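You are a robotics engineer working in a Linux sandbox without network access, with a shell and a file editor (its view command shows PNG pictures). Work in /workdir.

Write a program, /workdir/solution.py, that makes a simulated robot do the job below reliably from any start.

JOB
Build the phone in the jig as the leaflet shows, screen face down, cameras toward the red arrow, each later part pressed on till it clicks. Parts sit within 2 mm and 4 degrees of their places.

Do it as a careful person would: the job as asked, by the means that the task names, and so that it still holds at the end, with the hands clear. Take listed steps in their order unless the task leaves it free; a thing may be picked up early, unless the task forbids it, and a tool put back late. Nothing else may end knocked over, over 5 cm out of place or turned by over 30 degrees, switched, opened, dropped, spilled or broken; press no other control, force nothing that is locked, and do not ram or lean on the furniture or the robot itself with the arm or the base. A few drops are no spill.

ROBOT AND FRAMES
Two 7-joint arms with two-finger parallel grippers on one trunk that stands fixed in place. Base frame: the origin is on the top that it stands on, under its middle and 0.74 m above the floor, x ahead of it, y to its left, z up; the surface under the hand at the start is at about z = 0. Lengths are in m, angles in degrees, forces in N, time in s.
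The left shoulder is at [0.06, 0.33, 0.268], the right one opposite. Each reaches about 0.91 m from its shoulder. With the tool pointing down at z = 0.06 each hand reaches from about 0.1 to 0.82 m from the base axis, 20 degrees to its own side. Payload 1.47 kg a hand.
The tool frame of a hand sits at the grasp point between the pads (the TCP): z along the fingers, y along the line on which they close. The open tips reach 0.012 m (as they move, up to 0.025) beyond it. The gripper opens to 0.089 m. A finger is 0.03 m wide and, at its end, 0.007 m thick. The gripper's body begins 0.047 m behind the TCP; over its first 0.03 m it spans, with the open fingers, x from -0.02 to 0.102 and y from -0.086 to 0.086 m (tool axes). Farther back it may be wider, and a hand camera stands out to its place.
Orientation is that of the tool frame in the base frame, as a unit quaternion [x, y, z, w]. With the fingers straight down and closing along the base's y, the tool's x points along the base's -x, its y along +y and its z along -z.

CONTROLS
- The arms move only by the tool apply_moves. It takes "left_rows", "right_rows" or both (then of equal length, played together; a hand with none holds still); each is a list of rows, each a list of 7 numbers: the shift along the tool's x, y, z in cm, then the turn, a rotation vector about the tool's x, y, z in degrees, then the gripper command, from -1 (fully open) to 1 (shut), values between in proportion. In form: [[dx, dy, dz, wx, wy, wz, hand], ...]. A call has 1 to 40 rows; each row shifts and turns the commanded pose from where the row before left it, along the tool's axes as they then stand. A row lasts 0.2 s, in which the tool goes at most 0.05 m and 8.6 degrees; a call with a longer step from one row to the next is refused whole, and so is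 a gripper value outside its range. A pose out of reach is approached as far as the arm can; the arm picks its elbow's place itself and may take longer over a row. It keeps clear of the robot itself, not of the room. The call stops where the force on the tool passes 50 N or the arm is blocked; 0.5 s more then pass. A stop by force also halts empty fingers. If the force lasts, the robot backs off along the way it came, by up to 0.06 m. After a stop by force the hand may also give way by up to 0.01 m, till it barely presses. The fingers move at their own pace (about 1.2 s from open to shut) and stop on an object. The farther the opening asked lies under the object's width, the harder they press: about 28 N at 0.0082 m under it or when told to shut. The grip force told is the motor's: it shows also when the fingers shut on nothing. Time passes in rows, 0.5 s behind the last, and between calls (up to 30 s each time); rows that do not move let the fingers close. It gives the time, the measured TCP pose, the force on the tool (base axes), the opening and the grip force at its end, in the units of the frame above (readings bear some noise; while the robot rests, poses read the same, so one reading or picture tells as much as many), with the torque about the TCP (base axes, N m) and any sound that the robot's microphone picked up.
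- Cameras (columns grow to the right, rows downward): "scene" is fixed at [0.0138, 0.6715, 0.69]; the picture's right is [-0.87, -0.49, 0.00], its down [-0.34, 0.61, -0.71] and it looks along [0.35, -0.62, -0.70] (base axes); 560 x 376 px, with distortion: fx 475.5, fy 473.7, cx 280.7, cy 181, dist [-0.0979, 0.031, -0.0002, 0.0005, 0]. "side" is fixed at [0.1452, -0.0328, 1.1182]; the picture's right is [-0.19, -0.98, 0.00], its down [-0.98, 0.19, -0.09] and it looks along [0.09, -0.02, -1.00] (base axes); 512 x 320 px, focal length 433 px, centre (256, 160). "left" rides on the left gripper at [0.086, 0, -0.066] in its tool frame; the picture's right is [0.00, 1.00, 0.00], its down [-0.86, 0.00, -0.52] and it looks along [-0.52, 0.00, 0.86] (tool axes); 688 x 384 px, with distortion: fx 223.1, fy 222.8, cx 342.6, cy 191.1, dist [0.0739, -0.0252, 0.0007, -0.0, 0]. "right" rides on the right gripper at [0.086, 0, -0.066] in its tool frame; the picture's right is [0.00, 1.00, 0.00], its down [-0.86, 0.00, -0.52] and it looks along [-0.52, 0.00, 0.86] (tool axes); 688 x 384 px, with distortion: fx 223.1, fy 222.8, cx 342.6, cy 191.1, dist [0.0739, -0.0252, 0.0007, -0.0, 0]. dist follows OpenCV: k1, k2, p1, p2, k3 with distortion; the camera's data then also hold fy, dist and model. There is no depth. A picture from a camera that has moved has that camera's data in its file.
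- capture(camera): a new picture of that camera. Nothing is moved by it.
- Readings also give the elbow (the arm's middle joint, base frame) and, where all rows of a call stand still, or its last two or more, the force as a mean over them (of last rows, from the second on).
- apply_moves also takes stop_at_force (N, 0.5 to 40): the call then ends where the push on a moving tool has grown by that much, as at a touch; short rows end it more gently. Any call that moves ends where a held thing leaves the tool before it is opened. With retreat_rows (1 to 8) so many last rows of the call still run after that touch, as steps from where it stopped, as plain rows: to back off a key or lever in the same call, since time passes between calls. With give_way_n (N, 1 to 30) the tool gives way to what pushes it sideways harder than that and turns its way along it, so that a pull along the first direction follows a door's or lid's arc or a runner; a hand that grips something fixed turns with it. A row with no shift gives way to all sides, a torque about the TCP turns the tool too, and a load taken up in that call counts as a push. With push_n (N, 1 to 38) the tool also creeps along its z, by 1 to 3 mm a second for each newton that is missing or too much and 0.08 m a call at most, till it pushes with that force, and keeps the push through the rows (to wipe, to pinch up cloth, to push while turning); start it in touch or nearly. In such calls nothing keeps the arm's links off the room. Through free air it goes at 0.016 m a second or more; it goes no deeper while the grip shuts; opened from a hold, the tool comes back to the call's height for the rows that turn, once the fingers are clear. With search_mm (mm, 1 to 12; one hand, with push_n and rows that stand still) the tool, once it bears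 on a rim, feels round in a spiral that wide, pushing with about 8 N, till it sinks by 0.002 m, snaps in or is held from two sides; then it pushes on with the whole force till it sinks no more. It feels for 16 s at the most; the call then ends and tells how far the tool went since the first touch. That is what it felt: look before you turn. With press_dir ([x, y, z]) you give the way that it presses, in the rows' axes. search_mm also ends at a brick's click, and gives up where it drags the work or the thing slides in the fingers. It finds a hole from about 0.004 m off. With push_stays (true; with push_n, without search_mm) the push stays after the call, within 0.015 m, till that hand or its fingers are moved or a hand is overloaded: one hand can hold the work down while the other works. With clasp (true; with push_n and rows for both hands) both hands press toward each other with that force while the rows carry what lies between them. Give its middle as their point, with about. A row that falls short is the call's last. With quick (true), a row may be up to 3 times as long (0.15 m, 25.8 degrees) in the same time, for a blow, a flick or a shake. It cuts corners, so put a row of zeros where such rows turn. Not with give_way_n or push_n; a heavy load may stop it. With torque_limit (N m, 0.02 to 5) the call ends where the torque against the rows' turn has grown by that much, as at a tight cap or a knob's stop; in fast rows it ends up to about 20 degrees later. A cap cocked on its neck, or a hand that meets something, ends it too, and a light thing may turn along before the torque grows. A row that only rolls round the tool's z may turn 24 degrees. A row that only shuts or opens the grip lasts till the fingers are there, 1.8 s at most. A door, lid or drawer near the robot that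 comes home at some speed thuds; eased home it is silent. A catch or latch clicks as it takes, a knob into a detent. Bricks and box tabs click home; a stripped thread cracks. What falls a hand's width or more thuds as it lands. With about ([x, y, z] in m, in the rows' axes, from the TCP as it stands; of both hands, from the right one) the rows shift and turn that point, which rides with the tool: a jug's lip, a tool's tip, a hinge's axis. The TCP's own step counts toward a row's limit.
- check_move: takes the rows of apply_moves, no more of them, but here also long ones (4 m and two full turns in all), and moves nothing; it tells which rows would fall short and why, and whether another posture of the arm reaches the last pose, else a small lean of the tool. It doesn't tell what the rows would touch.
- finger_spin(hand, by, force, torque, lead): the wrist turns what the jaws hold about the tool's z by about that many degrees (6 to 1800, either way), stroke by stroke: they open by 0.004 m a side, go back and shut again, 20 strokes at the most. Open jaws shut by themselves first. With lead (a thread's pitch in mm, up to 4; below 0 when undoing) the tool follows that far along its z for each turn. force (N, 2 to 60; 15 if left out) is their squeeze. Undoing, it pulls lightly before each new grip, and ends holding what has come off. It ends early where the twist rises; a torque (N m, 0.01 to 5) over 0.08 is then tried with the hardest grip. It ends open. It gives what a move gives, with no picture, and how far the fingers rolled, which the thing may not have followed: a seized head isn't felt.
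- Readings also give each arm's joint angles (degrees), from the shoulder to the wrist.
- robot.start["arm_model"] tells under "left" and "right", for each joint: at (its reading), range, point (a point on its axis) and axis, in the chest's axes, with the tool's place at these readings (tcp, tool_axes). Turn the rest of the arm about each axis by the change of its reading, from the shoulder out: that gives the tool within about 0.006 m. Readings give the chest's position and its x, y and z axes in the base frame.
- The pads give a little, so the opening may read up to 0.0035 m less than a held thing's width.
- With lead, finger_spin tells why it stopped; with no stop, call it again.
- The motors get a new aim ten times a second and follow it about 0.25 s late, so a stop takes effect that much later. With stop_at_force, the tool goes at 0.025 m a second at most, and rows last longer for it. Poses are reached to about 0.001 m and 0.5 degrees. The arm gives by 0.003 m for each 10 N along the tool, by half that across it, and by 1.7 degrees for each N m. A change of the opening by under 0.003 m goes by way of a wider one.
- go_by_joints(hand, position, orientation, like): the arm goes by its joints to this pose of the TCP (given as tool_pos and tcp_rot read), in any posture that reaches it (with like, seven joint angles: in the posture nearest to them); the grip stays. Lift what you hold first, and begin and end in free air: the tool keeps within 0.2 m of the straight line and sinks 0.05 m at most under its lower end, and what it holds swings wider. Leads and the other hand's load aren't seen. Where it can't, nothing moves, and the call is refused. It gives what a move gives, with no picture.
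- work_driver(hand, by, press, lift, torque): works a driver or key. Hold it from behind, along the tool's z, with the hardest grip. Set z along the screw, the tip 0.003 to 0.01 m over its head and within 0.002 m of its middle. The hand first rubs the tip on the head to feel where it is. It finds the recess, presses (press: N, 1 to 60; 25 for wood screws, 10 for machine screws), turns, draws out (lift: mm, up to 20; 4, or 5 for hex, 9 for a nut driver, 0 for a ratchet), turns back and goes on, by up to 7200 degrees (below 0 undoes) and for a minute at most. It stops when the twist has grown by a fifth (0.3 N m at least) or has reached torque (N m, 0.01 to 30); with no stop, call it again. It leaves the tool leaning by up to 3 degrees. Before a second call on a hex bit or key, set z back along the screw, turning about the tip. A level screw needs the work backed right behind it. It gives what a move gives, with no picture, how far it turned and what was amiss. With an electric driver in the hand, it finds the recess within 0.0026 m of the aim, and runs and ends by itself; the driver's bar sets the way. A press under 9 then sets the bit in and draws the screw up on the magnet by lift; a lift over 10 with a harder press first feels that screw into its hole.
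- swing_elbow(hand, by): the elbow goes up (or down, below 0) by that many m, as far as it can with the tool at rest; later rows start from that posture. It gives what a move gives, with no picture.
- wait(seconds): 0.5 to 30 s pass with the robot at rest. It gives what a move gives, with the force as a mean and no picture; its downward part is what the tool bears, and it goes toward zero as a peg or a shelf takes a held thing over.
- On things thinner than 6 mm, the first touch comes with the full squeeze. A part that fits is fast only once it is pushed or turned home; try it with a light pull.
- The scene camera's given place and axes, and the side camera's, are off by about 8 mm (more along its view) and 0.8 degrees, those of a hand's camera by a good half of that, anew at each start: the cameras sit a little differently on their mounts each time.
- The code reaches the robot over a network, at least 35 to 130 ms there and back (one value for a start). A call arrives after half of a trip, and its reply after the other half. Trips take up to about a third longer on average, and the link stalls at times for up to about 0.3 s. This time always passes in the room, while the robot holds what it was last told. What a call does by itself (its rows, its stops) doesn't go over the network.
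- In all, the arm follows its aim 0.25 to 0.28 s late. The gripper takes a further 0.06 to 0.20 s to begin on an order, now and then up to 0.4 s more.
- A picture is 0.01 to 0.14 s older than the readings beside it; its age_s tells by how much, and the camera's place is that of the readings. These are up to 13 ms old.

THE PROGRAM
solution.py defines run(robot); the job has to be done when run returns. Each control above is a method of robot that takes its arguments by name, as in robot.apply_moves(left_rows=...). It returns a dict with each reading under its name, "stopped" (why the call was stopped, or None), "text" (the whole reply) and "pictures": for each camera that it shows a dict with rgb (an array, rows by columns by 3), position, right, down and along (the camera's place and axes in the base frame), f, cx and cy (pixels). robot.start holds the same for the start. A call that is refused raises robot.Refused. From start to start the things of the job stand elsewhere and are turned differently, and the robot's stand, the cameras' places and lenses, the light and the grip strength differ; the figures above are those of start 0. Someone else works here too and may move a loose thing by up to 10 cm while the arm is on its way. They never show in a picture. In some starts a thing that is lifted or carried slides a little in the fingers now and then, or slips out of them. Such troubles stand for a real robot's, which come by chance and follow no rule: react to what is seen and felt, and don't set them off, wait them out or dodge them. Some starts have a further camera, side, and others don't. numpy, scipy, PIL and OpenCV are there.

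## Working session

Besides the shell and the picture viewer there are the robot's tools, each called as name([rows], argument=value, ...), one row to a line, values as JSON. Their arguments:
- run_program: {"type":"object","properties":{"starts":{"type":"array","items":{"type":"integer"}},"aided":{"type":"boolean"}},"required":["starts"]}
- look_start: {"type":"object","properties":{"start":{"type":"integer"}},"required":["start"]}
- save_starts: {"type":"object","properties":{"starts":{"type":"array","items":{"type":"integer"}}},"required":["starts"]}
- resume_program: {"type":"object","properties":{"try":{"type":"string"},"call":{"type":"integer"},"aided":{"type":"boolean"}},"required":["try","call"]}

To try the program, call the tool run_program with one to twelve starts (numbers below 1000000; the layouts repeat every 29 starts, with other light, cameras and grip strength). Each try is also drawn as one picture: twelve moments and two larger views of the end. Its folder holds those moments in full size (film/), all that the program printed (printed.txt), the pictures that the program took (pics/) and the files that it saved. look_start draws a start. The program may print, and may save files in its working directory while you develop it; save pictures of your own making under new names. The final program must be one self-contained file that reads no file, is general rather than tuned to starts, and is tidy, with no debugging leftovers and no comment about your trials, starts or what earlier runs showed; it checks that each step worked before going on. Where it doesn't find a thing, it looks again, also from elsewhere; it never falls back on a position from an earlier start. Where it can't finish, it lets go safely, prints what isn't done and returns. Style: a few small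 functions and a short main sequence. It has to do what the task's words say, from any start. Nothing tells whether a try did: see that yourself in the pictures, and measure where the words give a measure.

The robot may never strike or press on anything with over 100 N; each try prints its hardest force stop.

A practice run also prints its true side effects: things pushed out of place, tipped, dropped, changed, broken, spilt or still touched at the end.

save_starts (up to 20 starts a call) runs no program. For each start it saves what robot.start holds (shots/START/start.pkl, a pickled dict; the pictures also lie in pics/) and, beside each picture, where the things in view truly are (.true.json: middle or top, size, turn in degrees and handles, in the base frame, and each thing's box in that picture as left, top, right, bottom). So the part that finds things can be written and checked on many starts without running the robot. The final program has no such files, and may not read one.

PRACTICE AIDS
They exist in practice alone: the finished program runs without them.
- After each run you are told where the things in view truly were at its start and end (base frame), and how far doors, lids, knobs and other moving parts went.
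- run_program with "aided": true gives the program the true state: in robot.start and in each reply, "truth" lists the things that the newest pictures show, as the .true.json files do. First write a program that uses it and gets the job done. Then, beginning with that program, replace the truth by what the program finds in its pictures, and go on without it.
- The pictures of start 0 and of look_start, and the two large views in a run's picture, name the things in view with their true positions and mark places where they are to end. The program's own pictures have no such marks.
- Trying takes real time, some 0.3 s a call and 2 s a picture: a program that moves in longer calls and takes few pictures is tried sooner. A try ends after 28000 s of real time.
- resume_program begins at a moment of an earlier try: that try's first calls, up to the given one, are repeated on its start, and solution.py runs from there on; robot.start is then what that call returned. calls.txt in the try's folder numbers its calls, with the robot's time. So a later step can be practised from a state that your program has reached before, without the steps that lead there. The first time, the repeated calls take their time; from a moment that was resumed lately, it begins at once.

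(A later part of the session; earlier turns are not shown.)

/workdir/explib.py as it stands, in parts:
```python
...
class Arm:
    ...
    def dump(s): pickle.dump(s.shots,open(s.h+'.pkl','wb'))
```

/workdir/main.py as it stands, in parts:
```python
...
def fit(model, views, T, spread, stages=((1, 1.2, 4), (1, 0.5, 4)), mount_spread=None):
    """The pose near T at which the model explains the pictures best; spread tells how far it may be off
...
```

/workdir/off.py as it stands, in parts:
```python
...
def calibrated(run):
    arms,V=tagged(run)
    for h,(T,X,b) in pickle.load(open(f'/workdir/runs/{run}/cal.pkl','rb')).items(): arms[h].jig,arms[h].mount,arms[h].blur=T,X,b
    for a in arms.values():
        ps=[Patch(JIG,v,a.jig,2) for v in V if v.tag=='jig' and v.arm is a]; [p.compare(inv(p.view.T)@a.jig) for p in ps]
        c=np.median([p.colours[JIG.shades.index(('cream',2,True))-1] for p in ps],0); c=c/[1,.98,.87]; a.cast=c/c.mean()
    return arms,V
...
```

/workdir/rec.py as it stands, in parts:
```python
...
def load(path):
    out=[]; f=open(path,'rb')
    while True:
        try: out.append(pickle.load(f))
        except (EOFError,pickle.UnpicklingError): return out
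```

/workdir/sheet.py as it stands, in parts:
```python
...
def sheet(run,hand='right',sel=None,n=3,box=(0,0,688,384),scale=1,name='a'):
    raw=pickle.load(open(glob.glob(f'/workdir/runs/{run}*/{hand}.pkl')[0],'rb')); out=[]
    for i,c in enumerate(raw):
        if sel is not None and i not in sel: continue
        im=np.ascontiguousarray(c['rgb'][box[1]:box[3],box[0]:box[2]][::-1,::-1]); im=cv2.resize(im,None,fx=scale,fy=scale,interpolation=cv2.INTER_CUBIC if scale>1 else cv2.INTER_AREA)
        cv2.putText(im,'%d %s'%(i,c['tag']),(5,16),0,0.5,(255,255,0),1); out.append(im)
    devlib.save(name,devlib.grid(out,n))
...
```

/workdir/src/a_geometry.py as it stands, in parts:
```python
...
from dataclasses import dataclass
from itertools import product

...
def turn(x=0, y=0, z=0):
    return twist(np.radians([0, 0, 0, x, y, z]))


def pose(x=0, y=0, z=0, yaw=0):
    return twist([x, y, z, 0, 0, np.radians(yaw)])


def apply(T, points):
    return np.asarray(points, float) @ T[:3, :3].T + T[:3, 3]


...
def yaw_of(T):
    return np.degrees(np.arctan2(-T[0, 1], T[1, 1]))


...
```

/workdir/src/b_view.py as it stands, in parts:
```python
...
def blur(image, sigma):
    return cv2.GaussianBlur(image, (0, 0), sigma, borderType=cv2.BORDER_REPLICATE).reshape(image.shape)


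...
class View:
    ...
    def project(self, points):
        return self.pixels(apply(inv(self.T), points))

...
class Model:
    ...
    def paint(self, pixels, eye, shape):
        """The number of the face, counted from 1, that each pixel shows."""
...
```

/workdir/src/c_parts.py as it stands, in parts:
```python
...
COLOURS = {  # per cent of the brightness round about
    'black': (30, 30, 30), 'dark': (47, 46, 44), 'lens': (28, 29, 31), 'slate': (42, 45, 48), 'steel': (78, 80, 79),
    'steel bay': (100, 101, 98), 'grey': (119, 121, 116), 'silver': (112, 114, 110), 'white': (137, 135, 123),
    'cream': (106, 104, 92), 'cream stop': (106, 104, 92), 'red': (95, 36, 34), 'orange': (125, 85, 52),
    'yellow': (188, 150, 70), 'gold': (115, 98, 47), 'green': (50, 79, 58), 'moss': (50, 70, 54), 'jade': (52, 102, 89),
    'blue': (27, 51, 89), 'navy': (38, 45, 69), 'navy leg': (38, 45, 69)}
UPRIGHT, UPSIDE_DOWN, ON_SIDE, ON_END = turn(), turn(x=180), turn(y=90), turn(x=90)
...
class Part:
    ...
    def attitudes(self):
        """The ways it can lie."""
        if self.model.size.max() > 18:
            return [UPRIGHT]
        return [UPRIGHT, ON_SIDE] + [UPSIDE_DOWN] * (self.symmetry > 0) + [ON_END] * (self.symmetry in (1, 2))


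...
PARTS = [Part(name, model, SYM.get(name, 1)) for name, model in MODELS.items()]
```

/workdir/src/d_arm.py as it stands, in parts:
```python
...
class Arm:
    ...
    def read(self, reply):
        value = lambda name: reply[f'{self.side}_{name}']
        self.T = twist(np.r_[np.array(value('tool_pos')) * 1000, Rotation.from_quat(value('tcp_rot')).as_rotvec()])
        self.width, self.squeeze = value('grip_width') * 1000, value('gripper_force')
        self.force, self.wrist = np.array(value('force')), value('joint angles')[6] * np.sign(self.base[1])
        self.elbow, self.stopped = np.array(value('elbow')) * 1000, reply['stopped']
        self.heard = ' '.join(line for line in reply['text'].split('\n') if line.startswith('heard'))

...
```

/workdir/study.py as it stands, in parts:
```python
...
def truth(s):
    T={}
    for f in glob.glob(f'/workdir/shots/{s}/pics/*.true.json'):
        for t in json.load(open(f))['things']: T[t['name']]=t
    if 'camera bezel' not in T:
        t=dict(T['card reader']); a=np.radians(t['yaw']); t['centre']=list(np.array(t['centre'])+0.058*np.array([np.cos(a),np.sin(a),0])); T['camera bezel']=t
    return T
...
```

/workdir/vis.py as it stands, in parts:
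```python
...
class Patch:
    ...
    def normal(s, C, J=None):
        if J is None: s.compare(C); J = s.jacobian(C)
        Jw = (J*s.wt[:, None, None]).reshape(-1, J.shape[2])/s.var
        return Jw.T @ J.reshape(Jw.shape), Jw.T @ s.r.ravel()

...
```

```bash
cd /workdir; cat src/c_parts.py src/c_search.py
```

```text
# ---------------------------------------------------------------- the parts

CORNERS = list(product((1, -1), (1, -1)))
JIG = Model(box(0, 0, 175.4, 95.5, 0, 5.9, 'slate', 6), (np.array([(-70.5, 0), (-85.1, 11), (-85.1, -11)]), 5.9, 5.9, 'red'),
            box(0, 0, 133.1, 67.4, 5.9, 14, 'cream'), *[disc(a * 77.8, b * 37.8, 5.8, 5.9, 7, 'silver') for a, b in CORNERS],
            *[box(a * 64.2, b * 23.3, 3.9, 19.8, 14, 18.3, 'cream stop') for a, b in CORNERS],
            *[box(a * 56.3, b * 31.3, 19.8, 3.9, 14, 18.3, 'cream stop') for a, b in CORNERS])


def rim(x, y, length, width, bottom, top, colour):
    """The four walls round a pocket."""
    return ([box(x + a * (length / 2 + 0.7), y, 0.7, width + 2.1, bottom, top, colour) for a in (1, -1)]
            + [box(x, y + a * (width / 2 + 0.7), length + 0.7, 0.7, bottom, top, colour) for a in (1, -1)])


def brackets(x, length):
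    """The four corners round a bay of the chassis."""
    return [wall for a, b in CORNERS for wall in (box(x + a * (length / 2 + 0.7), b * 21.5, 0.7, 7, 1.2, 2.8, 'black'),
                                                  box(x + a * (length / 2 - 2.5), b * 24.7, 7, 0.7, 1.2, 2.8, 'black'))]


def plated(length, width, height, colour, *patches, radius=0):
    """A block with patches (x, y, length, width, colour) printed on top."""
    return [box(0, 0, length, width, 0, height, colour, radius), *[box(*patch[:4], height, height, patch[4]) for patch in patches]]


def cover(length, height, leg, *patches):
    return [*[box(0, side * 25.8, leg, 1.2, 0, height - 1.3, 'navy leg') for side in (1, -1)],
            box(0, 0, length, 52.9, height - 1.3, height, 'navy', 4), *[box(*patch[:4], height, height, patch[4]) for patch in patches]]


CHASSIS_POCKETS = [(-52.9, 16.5, 10, 8), (-53, 0, 8, 13), (-52.9, -16.5, 8, 8),
                   (48.2, 17.3, 18, 13), (48.8, 0, 20, 15), (48.2, -17, 9.6, 9.6)]
BOARD_POCKETS = [(-7.5, 14.9, 13, 13), (8.4, 14.9, 11, 11), (0, -1.7, 27.4, 13.2), (0, -16.5, 22, 11)]
MODELS = {
    'touch screen': Model(*plated(124, 58, 2.6, 'orange', (-14.9, 0, 74, 43.9, 'dark'), (47.1, 0, 26, 18, 'yellow'),
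                                  (43.8, 0, 8, 12, 'dark'), radius=7.2), disc(-52.8, -16.5, 6, 2.6, 2.6, 'dark')),
    'phone chassis': Model(*plated(120.8, 54.8, 1.2, 'grey', *[(*pocket, 'steel') for pocket in CHASSIS_POCKETS],
                                   (-29.2, 0, 32, 48, 'steel'), (12.7, 0, 46, 48, 'steel bay'), radius=6),
                           *[wall for pocket in CHASSIS_POCKETS for wall in rim(*pocket, 1.2, 2.8, 'black')],
                           *brackets(-29.2, 32), *brackets(12.7, 46)),
    'selfie camera': Model(*plated(7.8, 7.8, 4.6, 'orange', (0, 0, 3.8, 3.8, 'dark'))),
    'earpiece': Model(*plated(7.5, 12.5, 4.1, 'silver', (0, 0, 3.8, 9.6, 'dark'))),
    'headphone socket': Model(*plated(9.9, 7.9, 4.9, 'white', (3.1, 0, 2.8, 5.7, 'orange'))),
    'port board': Model(*plated(19.7, 15, 1.5, 'green'), box(5.5, 0, 7.8, 8.2, 1.5, 4.1, 'silver'), box(-5.4, 0, 3.7, 9.7, 1.5, 3.1, 'black')),
    'vibration motor': Model(disc(0, 0, 9.4, 0, 4, 'gold')),
    'loudspeaker': Model(*plated(17.6, 12.5, 4.5, 'black', (0, 0, 13, 8.5, 'silver'))),
    'mainboard': Model(*plated(31.7, 47.8, 2.5, 'green', *[(*pocket, 'moss') for pocket in BOARD_POCKETS],
                               *[(x, y, 0.63 * length, 0.63 * width, 'dark') for x, y, length, width in BOARD_POCKETS]),
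                       *[wall for pocket in BOARD_POCKETS for wall in rim(*pocket, 2.5, 3.9, 'silver')]),
    'zoom camera': Model(*plated(10.8, 10.8, 4, 'blue'), disc(0, 0, 7, 4, 4.9, 'lens')),
    'wide camera': Model(*plated(12.7, 12.7, 4.1, 'silver'), disc(0, 0, 9.7, 4.1, 4.9, 'lens')),
    'card reader': Model(*plated(21.6, 10.7, 3.1, 'black', (5, 0, 8.7, 8.3, 'gold'), (-5, 0, 8.7, 8.3, 'gold'))),
    'chip shield': Model(*plated(27.1, 13, 3.1, 'silver', *[(x, y, 1, 1, 'dark') for x in (-9, -3, 3, 9) for y in (-3, 3)], radius=1)),
    'pouch battery': Model(*plated(45.5, 47.7, 5.3, 'dark', (-19.9, 0, 5.7, 47.7, 'yellow'))),
    'speaker cover': Model(*cover(21, 6.3, 14, (0, 0, 10, 30, 'silver'))),
    'board cover': Model(*cover(45.9, 7, 36, (6.1, 15, 29.1, 14.4, 'window'), (-2, -10, 30, 20, 'silver'))),
    'back shell': Model(*plated(123.5, 57.6, 10.7, 'jade', (-29.2, 14.9, 30.5, 16, 'window'), radius=7.2)),
    'camera bezel': Model(*plated(34.7, 19.7, 3, 'black', radius=3.6), *[disc(x, 0, 11, 3, 3.7, 'silver') for x in (-8, 8)],
                          *[disc(x, 0, 9.3, 3.7, 3.7, 'lens') for x in (-8, 8)]),
}

COLOURS = {  # per cent of the brightness round about
    'black': (30, 30, 30), 'dark': (47, 46, 44), 'lens': (28, 29, 31), 'slate': (42, 45, 48), 'steel': (78, 80, 79),
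    'steel bay': (100, 101, 98), 'grey': (119, 121, 116), 'silver': (112, 114, 110), 'white': (137, 135, 123),
    'cream': (106, 104, 92), 'cream stop': (106, 104, 92), 'red': (95, 36, 34), 'orange': (125, 85, 52),
    'yellow': (188, 150, 70), 'gold': (115, 98, 47), 'green': (50, 79, 58), 'moss': (50, 70, 54), 'jade': (52, 102, 89),
    'blue': (27, 51, 89), 'navy': (38, 45, 69), 'navy leg': (38, 45, 69)}
UPRIGHT, UPSIDE_DOWN, ON_SIDE, ON_END = turn(), turn(x=180), turn(y=90), turn(x=90)


@dataclass(eq=False)
class Part:
    name: str
    model: Model
    symmetry: int = 1  # how many turns about its z look alike; 0 for a round part

    def attitudes(self):
        """The ways it can lie."""
        if self.model.size.max() > 18:
            return [UPRIGHT]
        return [UPRIGHT, ON_SIDE] + [UPSIDE_DOWN] * (self.symmetry > 0) + [ON_END] * (self.symmetry in (1, 2))


SYM = {'selfie camera': 4, 'earpiece': 2, 'vibration motor': 0, 'loudspeaker': 2, 'zoom camera': 4, 'wide camera': 4, 'card reader': 2,
       'chip shield': 2, 'speaker cover': 2, 'camera bezel': 2}
PARTS = [Part(name, model, SYM.get(name, 1)) for name, model in MODELS.items()]

# ---------------------------------------------------------------- finding things in pictures

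def tones(colours):
    """Brightness and two hues, each in units of how much it varies with the light."""
    axes = np.float32([[1 / 3, 1 / 3, 1 / 3], [0.7, 0, -0.7], [-0.4, 0.8, -0.4]]) / np.float32([[0.4], [0.14], [0.1]])
    return np.log(np.maximum(np.float32(colours), 0) + 10) @ axes.T


def edge_field(image):
    """The directions of the edges, as doubled angles, weak edges counting nearly like strong ones."""
    gx, gy = (cv2.Sobel(np.log(np.maximum(image, 0) + 25), -1, 1 - axis, axis) / 8 for axis in (0, 1))
    field = np.stack([(gx * gx - gy * gy).sum(2), (2 * gx * gy).sum(2)])
    strength = np.hypot(*field)
    return field / (0.5 * strength + blur(strength, 1.5) + 0.002)


class Sheet:
    """What pictures show of a level plane round the pose given, ready to be matched with templates."""

    def __init__(self, views, frame, size, grain):
        self.frame, self.grain = frame, grain
        self.shape = tuple(fft.next_fast_len(int(side / grain), real=True) for side in size[::-1])
        points = self.places(*np.indices(self.shape)[::-1])
        layers = 0
        for view in views:
            pixels = np.float32(view.project(points))
            step = grain * view.focal[0] / view.T[2, 3]
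            image = cv2.remap(blur(100 * view.rgb / view.light(), max(0.3, 0.45 * step)), pixels, None, cv2.INTER_LINEAR)
            seen = cv2.erode(cv2.remap(view.unhidden(), pixels, None, cv2.INTER_NEAREST), np.ones((5, 5)))
            tone = tones(image).transpose(2, 0, 1)
            layers = layers + seen * np.concatenate([edge_field(image), tone, [(tone ** 2).sum(0), seen]]) / len(views)
        self.spectra = fft.rfft2(layers)

    def places(self, column, row):
        return apply(self.frame, np.stack([column - self.shape[1] / 2, row - self.shape[0] / 2, 0 * row], -1) * self.grain)


def template(model, T, grain):
    """The model seen from above, as weights for the layers of a sheet."""
    points = apply(T, model.points)[:, :2] / grain
    half = int(np.abs(points).max()) + 4
    faces = model.paint((points + half + 0.5) * 4 - 0.5, T[2, :3] * 1e5, (8 * half + 4,) * 2)
    paints = [COLOURS.get(shade and shade[0]) for shade in model.shades]
    table = np.float32([(*paint, 1) if paint else (90, 40, 150, 0) for paint in paints])[np.r_[0, model.shade]]
    image = blur(cv2.resize(table[faces], (2 * half + 1,) * 2, interpolation=cv2.INTER_AREA), 0.7)
    edges, weight, tone = edge_field(image[..., :3]), image[..., 3] ** 8, tones(image[..., :3]).transpose(2, 0, 1)
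    weight = weight / weight.sum()
    return np.concatenate([edges / (edges ** 2).sum(), -2 * tone * weight, [weight, weight * (tone ** 2).sum(0)]]), half


def resting(model, attitude):
    """The pose of the model in that attitude with the middle of its top at the origin."""
    points = apply(attitude, model.points)
    return pose(*-(points.min(0) + points.max(0))[:2] / 2, -points[:, 2].max()) @ attitude


def match(part, attitude, sheets, count=3):
    """The likeliest poses of the part with its top in one of the sheets, as (score, pose)."""
    model, shape, grain = part.model, sheets[0].shape, sheets[0].grain
    span = 180 if attitude[2, 2] ** 2 < 0.5 else 360 / (part.symmetry or 360)
    yaws = np.linspace(0, span, int(np.radians(span) * norm(model.size[:2]) / (5 * grain)) + 1, endpoint=False)
    best, best_yaw = np.zeros((2, len(sheets), *shape), np.float32)
    for yaw in yaws:
        layers, half = template(model, pose(yaw=yaw) @ resting(model, attitude), grain)
        spectra = fft.rfft2(layers[:, ::-1, ::-1], shape)
        for k, sheet in enumerate(sheets):
            products = sheet.spectra * spectra
            edges, tint = fft.irfft2([products[:2].sum(0), products[2:].sum(0)], shape)
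            score = np.roll(edges / (1 + np.maximum(tint, 0) / 5), (-half, -half), (0, 1))
            best_yaw[k][score > best[k]] = yaw
            np.maximum(best[k], score, out=best[k])
    found = []
    for sheet, scores, angles in zip(sheets, best, best_yaw):
        rows, columns = np.nonzero((scores == cv2.dilate(scores, np.ones((9, 9)))) & (scores > 0.1))
        for k in np.argsort(-scores[rows, columns])[:count]:
            at = rows[k], columns[k]
            T = pose(*sheet.places(*at[::-1]), yaw_of(sheet.frame) + angles[at]) @ resting(model, attitude)
            found.append((scores[at], T))
    return sorted(found, key=lambda item: -item[0])


def grain_for(part):
    return 1 if part.model.size.max() < 30 else 1.6 if part.model.size.max() < 60 else 2.4
```

```bash
cd /workdir; cat src/d_arm.py; cat build.py solution.py rec.py off.py t21.py
```

```text
# ---------------------------------------------------------------- arms

BASES = {'left': np.array([60., 330, 0]), 'right': np.array([60., -330, 0])}
POLE = np.zeros(3)
FULL_WIDTH = 88.8
CARRY_HEIGHT = 100
HULL = np.array([(0, 0, -10, 30), (0, 50, -60, 36), (0, -50, -60, 36), (0, 0, -75, 42), (50, 0, -80, 25),
                 (90, 0, -78, 28), (0, 0, -125, 48), (0, 0, -185, 55), (0, 0, -250, 60)], float)


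class Room:
    """The space that the hands may use, as a map of distances to what stands up from the table."""
    LOW, CELL = np.array([-300., -800, 0]), 10
    CELLS = (115, 160, 50)

    def __init__(self, safe_x, views=()):
        self.safe_x = safe_x
        grid = np.stack(np.indices(self.CELLS, np.float32), -1) * self.CELL + self.LOW
        x, z = grid[..., 0], grid[..., 2]
        free = (x < safe_x + 20 + z / 2) & (x < safe_x + 300) | (z > 290) & (x < safe_x + 300)
        for view in views:
            free[~free] = view.sees_table(grid[~free])
        for k in range(22, -1, -1):  # the leaflets lean back, by one cell in two
            free[:-1, :, k] |= free[1:, :, k + 2]
        for centre, radius in ((BASES['left'], 45), (BASES['right'], 45), (POLE, 45)):
            free &= norm((grid - centre)[..., :2], axis=-1) > radius
        self.gaps = (ndimage.distance_transform_edt(free) * self.CELL).astype(np.float32)

    def gap(self, points):
        return ndimage.map_coordinates(self.gaps, ((points - self.LOW) / self.CELL).T, order=1, mode='nearest')

    def crowding(self, T):
        """How far the hand at T lacks a margin of 20 mm."""
        return max(0, np.max(HULL[:, 3] + 20 - self.gap(apply(T, HULL[:, :3]))))


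class Arm:
    def __init__(self, robot, side):
        self.robot, self.side, self.base = robot, side, BASES[side]
        self.mount, self.blur, self.cast, self.jig, self.room = CAMERA, 0.8, np.ones(3), None, None
        self.read(robot.start)
        self.aim, self.opening, self.parked = self.T, FULL_WIDTH, False

    def read(self, reply):
        value = lambda name: reply[f'{self.side}_{name}']
        self.T = twist(np.r_[np.array(value('tool_pos')) * 1000, Rotation.from_quat(value('tcp_rot')).as_rotvec()])
        self.width, self.squeeze = value('grip_width') * 1000, value('gripper_force')
        self.force, self.wrist = np.array(value('force')), value('joint angles')[6] * np.sign(self.base[1])
        self.elbow, self.stopped = np.array(value('elbow')) * 1000, reply['stopped']
        self.heard = ' '.join(line for line in reply['text'].split('\n') if line.startswith('heard'))

    def rows(self, poses, step=45, most_turn=8):
        """The rows through the poses, and the aim that they leave after the robot's rounding."""
        rows, aim = [], self.aim
        for goal in poses:
            start, shift, spin = aim, goal[:3, 3] - aim[:3, 3], untwist(inv(aim) @ goal)[3:]
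            count = int(max(1, np.ceil(norm(shift) / step), np.ceil(np.degrees(norm(spin)) / most_turn)))
            for share in np.arange(1, count + 1) / count:
                v = untwist(inv(aim) @ pose(*shift * share) @ start @ twist([0, 0, 0, *spin * share]))
                row = np.r_[np.round(v[:3] / 10, 2), np.round(np.degrees(v[3:]), 1)]
                aim = aim @ twist(np.r_[row[:3] * 10, np.radians(row[3:])])
                rows.append([*row.tolist(), float(np.clip(1 - 2 * self.opening / FULL_WIDTH, -1, 1))])
        return rows, aim

    def move(self, *poses, step=45, **options):
        rows, self.aim = self.rows(poses, step)
        for first in range(0, len(rows), 40):
            self.read(self.robot.apply_moves(**{f'{self.side}_rows': rows[first:first + 40]}, **options))
            if self.stopped:
                break
        arrived = not self.stopped and distance(self.T, self.aim) < 4 and angle_between(self.T, self.aim) < 3
        if not arrived:
            self.aim = self.T
        return arrived

    def grip(self, opening):
        self.opening = opening
        self.move(self.aim, self.aim)

    def settle(self, goal, within=0.5):
        """Goes to the goal and corrects what is left."""
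        self.move(goal, goal, step=10)
        for _ in range(6):
            error = goal[:3, 3] - self.T[:3, 3]
            if np.abs(error).max() < within:
                break
            aim = pose(*0.6 * error) @ self.aim
            self.move(aim, aim)

    def can_reach(self, poses):
        rows, _ = self.rows(poses, 2000, 100)
        return f'{self.side} hand would fall short' not in self.robot.check_move(**{f'{self.side}_rows': rows})

    def polar(self, T):
        x, y, _ = T[:3, 3] - self.base
        return np.hypot(x, y), np.degrees(np.arctan2(y, x))

    def free_spot(self, radius, azimuth):
        """The nearest place where the upright hand can turn freely."""
        spot = self.base + max(radius, 260) * unit(azimuth)
        for centre, least in ((POLE, 200), *((base, 200) for base in BASES.values())):
            spot = centre + (spot - centre) * max(1, least / norm(spot - centre))
        return np.array([min(spot[0], self.room.safe_x), spot[1], 0])

    def wrist_after(self, start, wrist, goal):
        return wrist + wrap(yaw_of(goal) - yaw_of(start)) - (self.polar(goal)[1] - self.polar(start)[1])

    def route(self, start, wrist, goal):
        """The poses from start to goal: straight if they are near, else upright over the free zone."""
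        spin = wrap(yaw_of(goal) - yaw_of(start))
        unwound = wrap(self.wrist_after(start, wrist, goal)) - self.wrist_after(start, wrist, goal)
        if distance(start, goal) < 170 and angle_between(start, goal) < 50 and abs(unwound) < 1:
            return [goal]
        legs = []
        for T in (start, goal):
            high = raised(T, max(0, CARRY_HEIGHT - T[2, 3]))
            upright = hand(*self.free_spot(*self.polar(T))[:2], high[2, 3], yaw_of(T))
            legs.append([high, moved_to(high, (high + upright)[:3, 3] / 2), upright])
        a, b = (np.array([*self.polar(leg[2]), leg[2][2, 3]]) for leg in legs)
        count = int(max(abs(spin + unwound), 2 * abs(b[1] - a[1])) / 70) + 1
        across = [hand(*self.free_spot(*(a + (b - a) * share)[:2])[:2], (a + (b - a) * share)[2],
                       yaw_of(start) + (spin + unwound) * share) for share in np.arange(1, count) / count]
        return legs[0] + across + legs[1][::-1] + [goal]

    def strain(self, goal):
        """How much a pose is to be avoided: obstacles, a wrist near its stop or in line with the forearm."""
        radius, azimuth = self.polar(goal)
        wrist_radius = norm((apply(goal, [0, 0, -250]) - self.base)[:2])
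        toward_base = goal[:3, 2] @ unit(azimuth)
        return (self.room.crowding(goal) / 5 + max(0, 30 - abs(wrap(yaw_of(goal) - azimuth))) / 10
                + 8 * max(0, toward_base - 0.2) + max(0, 220 - wrist_radius, wrist_radius - 650) / 40)

    def go(self, goal):
        """Travels to the goal, if it is in reach."""
        route = self.route(self.T, self.wrist, goal)
        if not self.can_reach(route):
            return False
        self.parked = False
        return self.move(*route)

    def raise_elbow(self):
        """Turning the hand lets the elbow drift aside, where it loses reach."""
        wrist = apply(self.T, [0, 0, -200]) - self.base
        if abs(np.cross(wrist, self.elbow - self.base)[2]) > 70 * norm(wrist[:2]):
            self.read(self.robot.swing_elbow(hand=self.side, by=0.3))

    def park(self):
        self.raise_elbow()
        outward = 65 * np.sign(self.base[1])
        for heading in sorted((outward + 90, outward - 90, outward + 180), key=lambda h: abs(wrap(h - yaw_of(self.T)))):
            self.parked = self.parked or self.go(hand(*(self.base + 400 * unit(outward))[:2], 320, heading))

    def shoot(self):
        return View(self.robot.capture(camera=self.side)['pictures'][self.side], self)

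    def look(self, target, height, earlier=(), leans=(0, 15, 31), headings=range(0, 360, 30), slants=(0, 22, 35)):
        """A picture of the target with the fingertips that far above it, from another side than the earlier ones."""
        self.raise_elbow()
        options = []
        for heading, lean, slant, side in product(headings, leans, slants, range(0, 360, 45)):
            if slant == 0 and side:
                continue
            camera = hand(0, 0, 0, heading, lean) @ self.mount
            above = height + 28 + camera[2, 3]
            eye = target + above * (np.tan(np.radians(slant)) * unit(side) + [0, 0, 1])
            camera = moved_to(camera, eye)
            x, y, z = apply(inv(camera), target)
            if abs(x) > 0.8 * z or not -0.6 * z < y < 0.15 * z:
                continue
            goal, sight = camera @ inv(self.mount), (eye - target) / norm(eye - target)
            sameness = sum(max(0, sight @ view.sight(target) - 0.75) for view in earlier)
            travel = abs(wrap(self.wrist_after(self.T, self.wrist, goal)) - self.wrist)
            options.append((self.strain(goal) + slant / 40 + z / 50 + travel / 90 + 20 * sameness, goal))
        options.sort(key=lambda option: option[0])
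        for _, goal in options[:6] + options[6:100:6]:
            if self.go(goal):
                return self.shoot()
        raise Trouble(f'the {self.side} hand cannot look at {np.round(target)}')
import glob
open('/workdir/main.py','w').write(''.join(open(f).read() for f in sorted(glob.glob('/workdir/src/[a-z]_*.py'))))
import sys; sys.path.insert(0,'/workdir')
from main import *
import rec,time,os,pickle,re
np.set_printoptions(suppress=True,linewidth=200,precision=1)
LOOSE=['earpiece','selfie camera','loudspeaker','vibration motor','wide camera','zoom camera','board cover','speaker cover','back shell']
def run(robot):
    robot=rec.Rec(robot); s=int(re.search(r'start(\d+)',os.getcwd())[1])%29; _,jx,jy,_=pickle.load(open('/workdir/jigs.pkl','rb'))[s]
    L,R=Arm(robot,'left'),Arm(robot,'right'); log=open('log.txt','w'); tags=[]
    def j(a): return np.round(robot.last[a.side+'_joint angles']).astype(int)
    def look(tag,a,p,h,**k):
        o=L if a is R else R
        if not o.parked: o.park()
        n=robot.n.get('check_move',0)
        try: v=a.look(np.array(p,float),h,**k)
        except Trouble as e: print(tag,e); return
        print(tag,a.side,np.array(p),v.T[:3,3]-p,round(yaw_of(a.T)),j(a),robot.n['check_move']-n,round(a.room.crowding(a.T)),file=log,flush=True); tags.append(tag); pickle.dump(tags,open('tags.pkl','wb')); return v
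    views=[look('high',a,(x,y,0),320,leans=(31,)) for a,x,y in ((R,300,-350),(R,480,-330),(R,450,-40),(L,450,150),(L,480,450),(L,300,400))]
    L.room=R.room=Room(jx+110,[v for v in views if v])
    for a in (L,R):
        az=a.polar(pose(jx,jy))[1]
        for rel,lean in ((60,45),(120,0),(180,-10),(240,45),(300,0)):
            look('jig',a,(jx,jy,14),45,leans=(lean,),headings=(az+rel-20,az+rel,az+rel+20))
        for x,y in ([(180,-135),(180,-400),(470,-400),(470,-135)] if a is R else [(180,130),(470,130),(470,395),(450,600),(180,560),(200,380)]):
            look('survey',a,(x,y,0),90,leans=(31,))
    T=robot.truth
    for n in sorted([n for n in T if n in LOOSE or s%4==0 and n!='battery cover'],key=lambda n:T[n]['centre'][1]):
        seen=[]
        for i in range(3 if T[n]['size'][0]*T[n]['size'][1]<3e-4 else 2):
            p=np.array(robot.truth[n]['centre'])*1000; a=R if p[1]<0 else L
            v=look(n,a,p,32,earlier=seen,slants=(22,35))
            if v: seen.append(v)
    robot.report()
import pickle,time,numpy as np,cv2
def pack(r):
    r=dict(r)
    if r.get('pictures'): r['pictures']={k:{**p,'rgb':cv2.imencode('.png',p['rgb'])[1]} for k,p in r['pictures'].items()}
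    return r
def unpack(r):
    if isinstance(r,dict) and r.get('pictures'): r={**r,'pictures':{k:{**p,'rgb':cv2.imdecode(p['rgb'],1)} for k,p in r['pictures'].items()}}
    return r
class Rec:
    def __init__(s,robot):
        s.r=robot; s.start=robot.start; s.Refused=robot.Refused; s.f=open('rec.pkl','wb'); pickle.dump(('start',{},pack(robot.start)),s.f); s.n={}; s.t={}; s.last=robot.start; s.truth={}
    def __getattr__(s,name):
        def f(**k):
            t=time.time(); r=getattr(s.r,name)(**k); s.n[name]=s.n.get(name,0)+1; s.t[name]=s.t.get(name,0)+time.time()-t
            pickle.dump((name,k,pack(r)),s.f); s.f.flush()
            if 'left_tool_pos' in r: s.last=r
            if name=='check_move': s.check=r
            for t in r.get('truth',[]) or []: s.truth[t['name']]=t
            return r
        return f
    def report(s): print({k:(s.n[k],round(s.t[k])) for k in s.n},'cpu %.0f'%time.process_time(),'robot time',s.last.get('time'))
def load(path):
    out=[]; f=open(path,'rb')
    while True:
        try: out.append(pickle.load(f))
        except (EOFError,pickle.UnpicklingError): return out
import rec,sys,numpy as np,devlib,cv2,glob,json,pickle,time
from main import *
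np.set_printoptions(suppress=True,linewidth=220,precision=2)
class Fake:
    def __init__(s,start): s.start=start
def replay(run):
    R=rec.load(f'/workdir/runs/{run}/rec.pkl'); fk=Fake(R[0][2]); arms={h:Arm(fk,h) for h in ('left','right')}; V=[]; truth={}
    for i,(n,k,r) in enumerate(R):
        if isinstance(r,dict) and 'left_tool_pos' in r:
            for a in arms.values(): a.read(r)
        if isinstance(r,dict):
            for t in r.get('truth',[]) or []: truth={**truth,t['name']:t}
        if n=='capture':
            v=View(rec.unpack(r)['pictures'][k['camera']],arms[k['camera']]); v.call=i; v.truth=truth; v.tag=k.get('tag'); V.append(v)
    return arms,V,R
def top(v,x0,y0,nx,ny,mm,z=0):
    X,Y=np.meshgrid(x0+np.arange(nx)*mm,y0+np.arange(ny)[::-1]*mm); uv=v.project(np.stack([X,Y,X*0+z],-1)).astype(np.float32)
    return cv2.remap(v.rgb,uv[...,0],uv[...,1],cv2.INTER_CUBIC)
def crop(v,P,r,size=110):
    d=P-v.T[:3,3]; D=np.linalg.norm(d); d/=D; x=v.T[:3,0]-d*(v.T[:3,0]@d); x/=np.linalg.norm(x); y=np.cross(d,x)
    g=np.linspace(-r,r,size); Q=P+g[None,:,None]*x+g[:,None,None]*y
    uv=v.project(Q).astype(np.float32); return cv2.remap(v.rgb,uv[...,0],uv[...,1],cv2.INTER_CUBIC)
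def tagged(run):
    arms,V,R=replay(run); tags=pickle.load(open(f'/workdir/runs/{run}/tags.pkl','rb'))
    for v,t in zip(V,tags): v.tag=t
    return arms,V
def calibrated(run):
    arms,V=tagged(run)
    for h,(T,X,b) in pickle.load(open(f'/workdir/runs/{run}/cal.pkl','rb')).items(): arms[h].jig,arms[h].mount,arms[h].blur=T,X,b
    for a in arms.values():
        ps=[Patch(JIG,v,a.jig,2) for v in V if v.tag=='jig' and v.arm is a]; [p.compare(inv(p.view.T)@a.jig) for p in ps]
        c=np.median([p.colours[JIG.shades.index(('cream',2,True))-1] for p in ps],0); c=c/[1,.98,.87]; a.cast=c/c.mean()
    return arms,V
def overlay(p,scale=3):
    im=np.zeros_like(p.image); im[p.edges]=p.errors
    return cv2.resize(np.hstack([p.image,p.shares@p.colours,128+3*im]).clip(0,255).astype(np.uint8),None,fx=scale,fy=scale,interpolation=cv2.INTER_NEAREST)
def tpose(t):
    T=pose(*(np.array(t['centre'][:2])*1000),t['foot_top_z'][0]*1000,t['yaw']); return T
def rect(v,T,half,res,z):
    xs=(np.arange(int(2*half[0]*res))+.5)/res-half[0]; ys=half[1]-(np.arange(int(2*half[1]*res))+.5)/res
    X,Y=np.meshgrid(xs,ys); uv=v.project(apply(T,np.stack([X,Y,X*0+z],-1))).astype(np.float32)
    return devlib.ticks(cv2.remap(v.rgb,uv[...,0],uv[...,1],cv2.INTER_CUBIC),half,res)
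from off import *
import os,study
for run in sorted(os.path.basename(r) for r in glob.glob('runs/02[01]_*'))[int(sys.argv[1])::2]:
    arms,V=calibrated(run); S=[v for v in V if v.tag=='survey']; t=time.time(); Tr={**study.truth(int(run.split('start')[1])),**S[-1].truth}
    room=Room(arms['left'].jig[0,3]+110,[v for v in V if v.tag=='high'])
    sheets={g:[Sheet([v],pose(*v.T[:2,3],11,yaw_of(v.tool)),(380,560),g) for v in S] for g in (1,1.6,2.4)}; out=[]
    for p in PARTS:
        c=[(s,apply(T,p.model.middle),i) for i,A in enumerate(p.attitudes()) for s,T in match(p,A,sheets[grain_for(p)])]; c.sort(key=lambda c:-c[0]); K=[]
        for s,x,i in c:
            if room.gap(np.array([[x[0],x[1],60]]))[0]>5 and all(norm((x-y)[:2])>15 for _,y,_ in K): K.append((s,x,i))
        g=np.array(Tr[p.name]['centre'])*1000; r=[k for k,(s,x,i) in enumerate(K) if norm((x-g)[:2])<12]; w=[k for k in range(len(K)) if k not in r][:1]
        out.append('%s:%s %d/%d'%(p.name.split()[0][:4]+p.name[-1],r[0] if r else '-',100*K[r[0]][0] if r else 0,100*K[w[0]][0] if w else 0))
    print(run[9:],' '.join(out),'%.0fs'%(time.time()-t),flush=True)
```

```bash
cd /workdir; export OMP_NUM_THREADS=1 OPENBLAS_NUM_THREADS=1
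sed -i 's/blur(100 \* view.rgb \/ view.light()/blur(view.rgb \/ view.light() * 100/' src/c_search.py; python build.py
sed -i "s/        g=np.array(Tr\[p.name\]/        if p.name not in Tr: continue\n        g=np.array(Tr[p.name]/" t21.py
(timeout 560 python t21.py 0 > o0.txt 2>&1 & timeout 560 python t21.py 1 > o1.txt 2>&1; wait); cat o0.txt o1.txt
```

```text
0 toucn:0 68/21 phons:0 48/33 selfa:1 40/42 earpe:1 80/86 headt:3 64/79 portd:0 55/29 vibrr:0 61/57 loudr:0 75/49 maind:0 65/37 zooma:0 48/40 widea:0 78/60 cardr:0 62/29 chipd:0 74/43 poucy:0 61/46 spear:0 53/25 boarr:0 68/28 backl:0 55/21 camel:0 69/39 60s
24 toucn:0 58/24 phons:0 37/29 selfa:0 56/41 earpe:1 78/84 headt:0 70/70 portd:0 47/28 vibrr:1 53/62 loudr:0 73/52 maind:0 68/34 zooma:0 51/37 widea:0 85/61 cardr:0 63/29 chipd:0 79/40 poucy:0 71/42 spear:0 58/23 boarr:0 63/34 backl:0 25/23 camel:0 64/42 65s
1 toucn:0 75/29 phons:0 54/32 selfa:0 54/45 earpe:2 71/78 headt:2 64/70 portd:0 57/28 vibrr:0 83/49 loudr:0 67/60 maind:0 61/28 zooma:0 51/45 widea:0 77/57 cardr:0 67/28 chipd:0 79/40 poucy:0 65/47 spear:0 55/23 boarr:0 48/22 backl:0 48/19 camel:0 73/42 60s
16 toucn:0 67/21 phons:0 52/32 selfa:0 54/45 earpe:6 56/62 headt:1 64/72 portd:0 57/29 vibrr:0 83/51 loudr:- 0/54 maind:0 64/28 zooma:0 50/42 widea:0 68/59 cardr:0 51/31 chipd:0 80/40 poucy:0 63/43 spear:0 75/28 boarr:0 68/30 backl:0 70/19 camel:0 47/41 54s
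2 toucn:0 71/23 phons:0 59/33 selfa:0 40/38 earpe:0 76/74 headt:3 63/76 portd:0 63/27 vibrr:0 59/55 loudr:0 61/58 maind:0 61/30 zooma:0 50/42 widea:15 46/62 cardr:0 60/30 chipd:0 75/40 poucy:0 71/47 spear:0 65/26 boarr:0 69/31 backl:0 60/25 camel:0 68/35 48s
26 toucn:0 62/30 phons:0 50/35 selfa:0 41/38 earpe:0 67/65 headt:0 72/69 portd:0 62/28 vibrr:2 34/58 loudr:- 0/49 maind:0 59/26 zooma:0 50/39 widea:0 75/61 cardr:0 67/27 chipd:0 65/45 poucy:0 66/44 spear:0 70/28 boarr:0 68/33 backl:0 59/19 camel:0 61/42 53s
3 toucn:0 61/29 phons:0 43/30 selfa:0 43/36 earpe:4 57/85 headt:2 65/69 portd:0 52/28 vibrr:0 61/56 loudr:0 68/53 maind:0 61/37 zooma:7 36/41 widea:0 80/63 cardr:0 59/31 chipd:0 74/45 poucy:0 58/46 spear:0 73/25 boarr:0 73/31 backl:0 60/23 camel:0 66/41 51s
19 toucn:0 63/29 phons:0 40/31 selfa:0 49/38 earpe:3 71/77 headt:1 73/78 portd:0 55/30 vibrr:1 52/58 loudr:0 60/56 maind:0 62/32 zooma:0 54/42 widea:0 83/65 cardr:0 52/27 chipd:0 79/43 poucy:0 65/46 spear:0 60/24 boarr:0 42/23 backl:0 62/19 camel:1 36/38 61s
6 toucn:0 78/26 phons:0 54/32 selfa:0 50/36 earpe:0 83/72 headt:1 72/73 portd:0 55/30 vibrr:0 63/53 loudr:3 49/53 maind:0 60/34 zooma:0 48/45 widea:0 86/71 cardr:0 63/31 chipd:0 72/43 poucy:0 65/47 spear:0 74/26 boarr:0 63/30 backl:0 68/19 camel:0 71/41 64s
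14 toucn:0 71/18 phons:0 51/31 selfa:0 52/44 earpe:1 62/64 headt:2 68/71 portd:0 65/32 vibrr:0 85/56 loudr:1 53/59 maind:0 65/25 zooma:0 53/44 widea:0 78/62 cardr:0 66/31 chipd:0 83/50 poucy:4 29/46 spear:0 69/25 boarr:0 64/28 backl:0 77/22 camel:0 69/44 62s
18 toucn:0 53/24 phons:0 50/35 selfa:0 54/47 earpe:0 81/72 headt:1 71/72 portd:0 60/32 vibrr:0 78/56 loudr:1 55/55 maind:0 64/26 zooma:0 47/44 widea:0 82/78 cardr:0 53/28 chipd:0 84/43 poucy:0 65/44 spear:0 76/28 boarr:0 68/32 camel:3 37/44 55s
20 toucn:0 67/25 phons:0 45/33 selfa:2 33/39 earpe:1 74/89 headt:2 66/70 portd:0 59/33 vibrr:0 66/51 loudr:0 69/49 maind:0 62/36 zooma:0 57/42 widea:0 77/64 cardr:0 60/26 chipd:0 76/40 poucy:0 69/45 spear:0 73/26 boarr:0 75/25 camel:0 64/38 50s
28 toucn:0 54/23 phons:0 53/35 selfa:0 45/37 earpe:1 71/85 headt:1 69/75 portd:0 60/29 vibrr:0 72/54 loudr:0 71/56 maind:0 54/27 zooma:0 45/41 widea:1 63/66 cardr:0 66/30 chipd:0 78/40 poucy:0 63/45 spear:0 74/27 boarr:0 66/27 backl:0 56/21 camel:0 77/42 51s
7 toucn:0 69/20 phons:0 56/32 selfa:0 58/38 earpe:7 58/79 headt:0 75/70 portd:0 58/30 vibrr:2 41/57 loudr:0 65/55 maind:0 63/28 zooma:0 55/37 widea:0 78/61 cardr:0 61/29 chipd:0 77/40 poucy:0 61/45 spear:0 70/32 boarr:0 64/32 backl:0 44/18 camel:0 69/42 49s
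```

```bash
cd /workdir; export OMP_NUM_THREADS=1 OPENBLAS_NUM_THREADS=1
cat > src/c_search.py <<'EOF'

# ---------------------------------------------------------------- finding things in pictures

def tones(colours):
    """Brightness and two hues, each in units of how much it varies with the light."""
    axes = np.float32([[1 / 3, 1 / 3, 1 / 3], [0.7, 0, -0.7], [-0.4, 0.8, -0.4]]) / np.float32([[0.4], [0.14], [0.1]])
    return np.log(np.maximum(np.float32(colours), 0) + 10) @ axes.T


def edge_field(image):
    """The directions of the edges, as doubled angles, weak edges counting nearly like strong ones."""
    gx, gy = (cv2.Sobel(np.log(np.maximum(image, 0) + 25), -1, 1 - axis, axis) / 8 for axis in (0, 1))
    field = np.stack([(gx * gx - gy * gy).sum(2), (2 * gx * gy).sum(2)])
    strength = np.hypot(*field)
    return field / (0.5 * strength + blur(strength, 1.5) + 0.002)


class Sheets:
    """What pictures show of level planes, one round each frame, ready to be matched with templates."""

    def __init__(self, views, frames, size, grain):
        self.frames, self.grain = frames, grain
        self.shape = tuple(fft.next_fast_len(int(side / grain), real=True) for side in size[::-1])
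        layers = np.zeros((len(frames), 7, *self.shape), np.float32)
        for view in views:
            relit = blur(view.rgb / view.light() * 100, max(0.3, 0.45 * grain * view.focal[0] / view.T[2, 3]))
            unhidden = view.unhidden()
            for frame, sums in zip(frames, layers):
                pixels = np.float32(view.project(self.places(frame, *np.indices(self.shape))))
                image = cv2.remap(relit, pixels, None, cv2.INTER_LINEAR)
                seen = cv2.erode(cv2.remap(unhidden, pixels, None, cv2.INTER_NEAREST), np.ones((5, 5)))
                tone = tones(image).transpose(2, 0, 1)
                sums += seen * np.concatenate([edge_field(image), tone, [(tone ** 2).sum(0), seen]]) / len(views)
        self.spectra = fft.rfft2(layers)

    def places(self, frame, row, column):
        return apply(frame, np.stack([column - self.shape[1] / 2, row - self.shape[0] / 2, 0 * row], -1) * self.grain)


@lru_cache(maxsize=100)
def template(model, attitude, yaw, grain):
    """The model seen from above, as weights for the layers of a sheet."""
    T = pose(yaw=yaw) @ resting(model, attitude)
    points = apply(T, model.points)[:, :2] / grain
    half = int(np.abs(points).max()) + 4
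    faces = model.paint((points + half + 0.5) * 4 - 0.5, T[2, :3] * 1e5, (8 * half + 4,) * 2)
    paints = [COLOURS.get(shade and shade[0]) for shade in model.shades]
    table = np.float32([(*paint, 1) if paint else (90, 40, 150, 0) for paint in paints])[np.r_[0, model.shade]]
    image = blur(cv2.resize(table[faces], (2 * half + 1,) * 2, interpolation=cv2.INTER_AREA), 0.7)
    edges, weight, tone = edge_field(image[..., :3]), image[..., 3] ** 8, tones(image[..., :3]).transpose(2, 0, 1)
    weight = weight / weight.sum()
    return np.concatenate([edges / (edges ** 2).sum(), -2 * tone * weight, [weight, weight * (tone ** 2).sum(0)]]), half


def resting(model, attitude):
    """The pose of the model, tipped by these angles, with the middle of its top at the origin."""
    points = apply(turn(*attitude), model.points)
    return pose(*-(points.min(0) + points.max(0))[:2] / 2, -points[:, 2].max()) @ turn(*attitude)


def match(part, attitude, sheets, count=3):
    """The likeliest poses of the part with its top in one of the sheets, as (score, pose)."""
    model, shape, grain = part.model, sheets.shape, sheets.grain
    span = 180 if 90 in attitude else 360 / (part.symmetry or 360)
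    yaws = np.linspace(0, span, int(np.radians(span) * norm(model.size[:2]) / (5 * grain)) + 1, endpoint=False)
    best, best_yaw = np.zeros((2, len(sheets.frames), *shape), np.float32)
    for yaw in yaws:
        layers, half = template(model, attitude, yaw, grain)
        products = sheets.spectra * fft.fft(fft.rfft(layers[:, ::-1, ::-1], shape[1]), shape[0], axis=1)
        edges, tint = (fft.irfft2(group.sum(1), shape) for group in (products[:, :2], products[:, 2:]))
        score = np.roll(edges / (1 + np.maximum(tint, 0) / 5), (-half, -half), (1, 2))
        best_yaw[score > best] = yaw
        np.maximum(best, score, out=best)
    peaks = np.argwhere((best == ndimage.maximum_filter(best, (3, 9, 9))) & (best > 0.1))
    return [(best[k, row, column], pose(*sheets.places(sheets.frames[k], row, column), yaw_of(sheets.frames[k])
                                        + best_yaw[k, row, column]) @ resting(model, attitude))
            for k, row, column in peaks[np.argsort(-best[tuple(peaks.T)])[:count]]]


def grain_for(part):
    return 1 if part.model.size.max() < 30 else 1.6 if part.model.size.max() < 60 else 2.4


def judge(patches):
    """The share of the pictures' edges that the painting explains, and how wrong its colours are."""
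    explained, tints = [], []
    for patch in patches:
        explained.append(1 - (np.sum(patch.errors ** 2) + 1) / (np.sum(patch.contrast ** 2) + 1))
        light = patch.view.light()[tuple((patch.corner + np.array(patch.usable.shape[::-1]) * patch.step // 2)[::-1])]
        C = inv(patch.view.T)
        known = [k for k, shade in enumerate(patch.model.shades[1:]) if shade[0] in COLOURS]
        areas = np.sqrt((patch.shares[patch.usable] ** 2).sum(0))[known] + 1e-6
        wrong = ((tones(100 * patch.colours[known] / light) - tones([COLOURS[patch.model.shades[k + 1][0]] for k in known])) ** 2).sum(1)
        tints.append(areas @ np.minimum(wrong, 20) / areas.sum())
    return np.mean(explained), np.mean(tints)


def examine(part, views, point, reach=10):
    """Poses of the part near the point, from pictures taken from several sides."""
    grain, side = 0.6 * grain_for(part), norm(part.model.size[:2]) + 2 * reach + 10
    sheets = Sheets(views, [pose(*point[:2], z) for z in np.arange(3, 30, 2.5 * grain)], (side, side), grain)
    guesses = sorted(((s, a, T) for a in part.attitudes() for s, T in match(part, a, sheets, 2)), key=lambda g: -g[0])
    out = []
    for s, a, T in guesses[:4]:
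        if s < 0.6 * guesses[0][0]:
            break
        large = part.model.size.max() > 30
        T, patches = fit(part.model, views, T, [4, 4, 4, 15, 15, 10], ((3, 1.5, 6),) * large + ((1, 1.2, 5), (1, 0.5, 4)))
        out.append((s, a, T, patches))
    return out
EOF
python - <<'EOF'
import re
s=open('/workdir/src/c_parts.py').read()
s=s.replace("UPRIGHT, UPSIDE_DOWN, ON_SIDE, ON_END = turn(), turn(x=180), turn(y=90), turn(x=90)","UPRIGHT, UPSIDE_DOWN, ON_SIDE, ON_END = (0, 0), (180, 0), (0, 90), (90, 0)")
open('/workdir/src/c_parts.py','w').write(s)
s=open('/workdir/src/a_geometry.py').read()
s=s.replace("from itertools","from functools import lru_cache\nfrom itertools")
open('/workdir/src/a_geometry.py','w').write(s)
EOF
python build.py
cat > t22.py <<'EOF'
from off import *
import os,study
P={p.name:p for p in PARTS}; rng=np.random.default_rng(0); res=[]
for run in sorted(os.path.basename(r) for r in glob.glob('runs/02[01]_*'))[int(sys.argv[1])::2]:
    arms,V=calibrated(run)
    for n,p in P.items():
        vs=[v for v in V if v.tag==n]
        if len(vs)<2: continue
        t=vs[-1].truth[n]; g=np.array(t['centre'])*1000
        vs=[v for v in vs if norm(np.array(v.truth[n]['centre'])*1000-g)<1]
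        if len(vs)<2: continue
        t0=time.time(); out=examine(p,vs,g+rng.normal(0,3,3)); dt=time.time()-t0
        rows=[]
        for s,a,T,ps in out:
            e,c=judge(ps); m=apply(T,p.model.middle); rows.append((s,a,e,c,m-g,np.degrees(np.arccos(T[2,2])),T))
        res.append((run,n,len(vs),dt,rows))
pickle.dump(res,open(f'r22_{sys.argv[1]}.pkl','wb'))
EOF
cat > s22.py <<'EOF'
import pickle,numpy as np,collections
np.set_printoptions(suppress=True,linewidth=220,precision=1)
res=pickle.load(open('r22_0.pkl','rb'))+pickle.load(open('r22_1.pkl','rb'))
by=collections.defaultdict(list)
for r in res: by[r[1]].append(r)
for n,rs in by.items():
    print(n,'%.1fs'%np.mean([r[3] for r in rs]),end=': ')
    for run,_,k,dt,rows in rs:
        if not rows: print(run[9:],'none',end='; '); continue
        b=max(rows,key=lambda r:r[2]-r[3]/20)
        bad=np.hypot(*b[4][:2])>1.2
        print('%s:%d/%d/%.1f%s%s'%(run[9:],100*b[0],100*b[2],b[3],' t%d'%b[5] if b[5]>4 else '',' !%s'%b[4] if bad else ''),end='; ')
    print()
EOF
(timeout 560 python t22.py 0 > o0.txt 2>&1 & timeout 560 python t22.py 1 > o1.txt 2>&1; wait); cat o0.txt o1.txt; python s22.py
```

```text
Traceback (most recent call last):
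  File "/workdir/t22.py", line 12, in <module>
    t0=time.time(); out=examine(p,vs,g+rng.normal(0,3,3)); dt=time.time()-t0
                        ~~~~~~~^^^^^^^^^^^^^^^^^^^^^^^^^^
  File "/workdir/main.py", line 504, in examine
    T, patches = fit(part.model, views, T, [4, 4, 4, 15, 15, 10], ((3, 1.5, 6),) * large + ((1, 1.2, 5), (1, 0.5, 4)))
                                                                  ~~~~~~~~~~~~~~~^~~~~~~
TypeError: can't multiply sequence by non-int of type 'numpy.bool'
Traceback (most recent call last):
  File "/workdir/t22.py", line 12, in <module>
    t0=time.time(); out=examine(p,vs,g+rng.normal(0,3,3)); dt=time.time()-t0
                        ~~~~~~~^^^^^^^^^^^^^^^^^^^^^^^^^^
  File "/workdir/main.py", line 504, in examine
    T, patches = fit(part.model, views, T, [4, 4, 4, 15, 15, 10], ((3, 1.5, 6),) * large + ((1, 1.2, 5), (1, 0.5, 4)))
                                                                  ~~~~~~~~~~~~~~~^~~~~~~
TypeError: can't multiply sequence by non-int of type 'numpy.bool'Traceback (most recent call last):
  File "/workdir/s22.py", line 3, in <module>
    res=pickle.load(open('r22_0.pkl','rb'))+pickle.load(open('r22_1.pkl','rb'))
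                    ~~~~^^^^^^^^^^^^^^^^^^
FileNotFoundError: [Errno 2] No such file or directory: 'r22_0.pkl'
```

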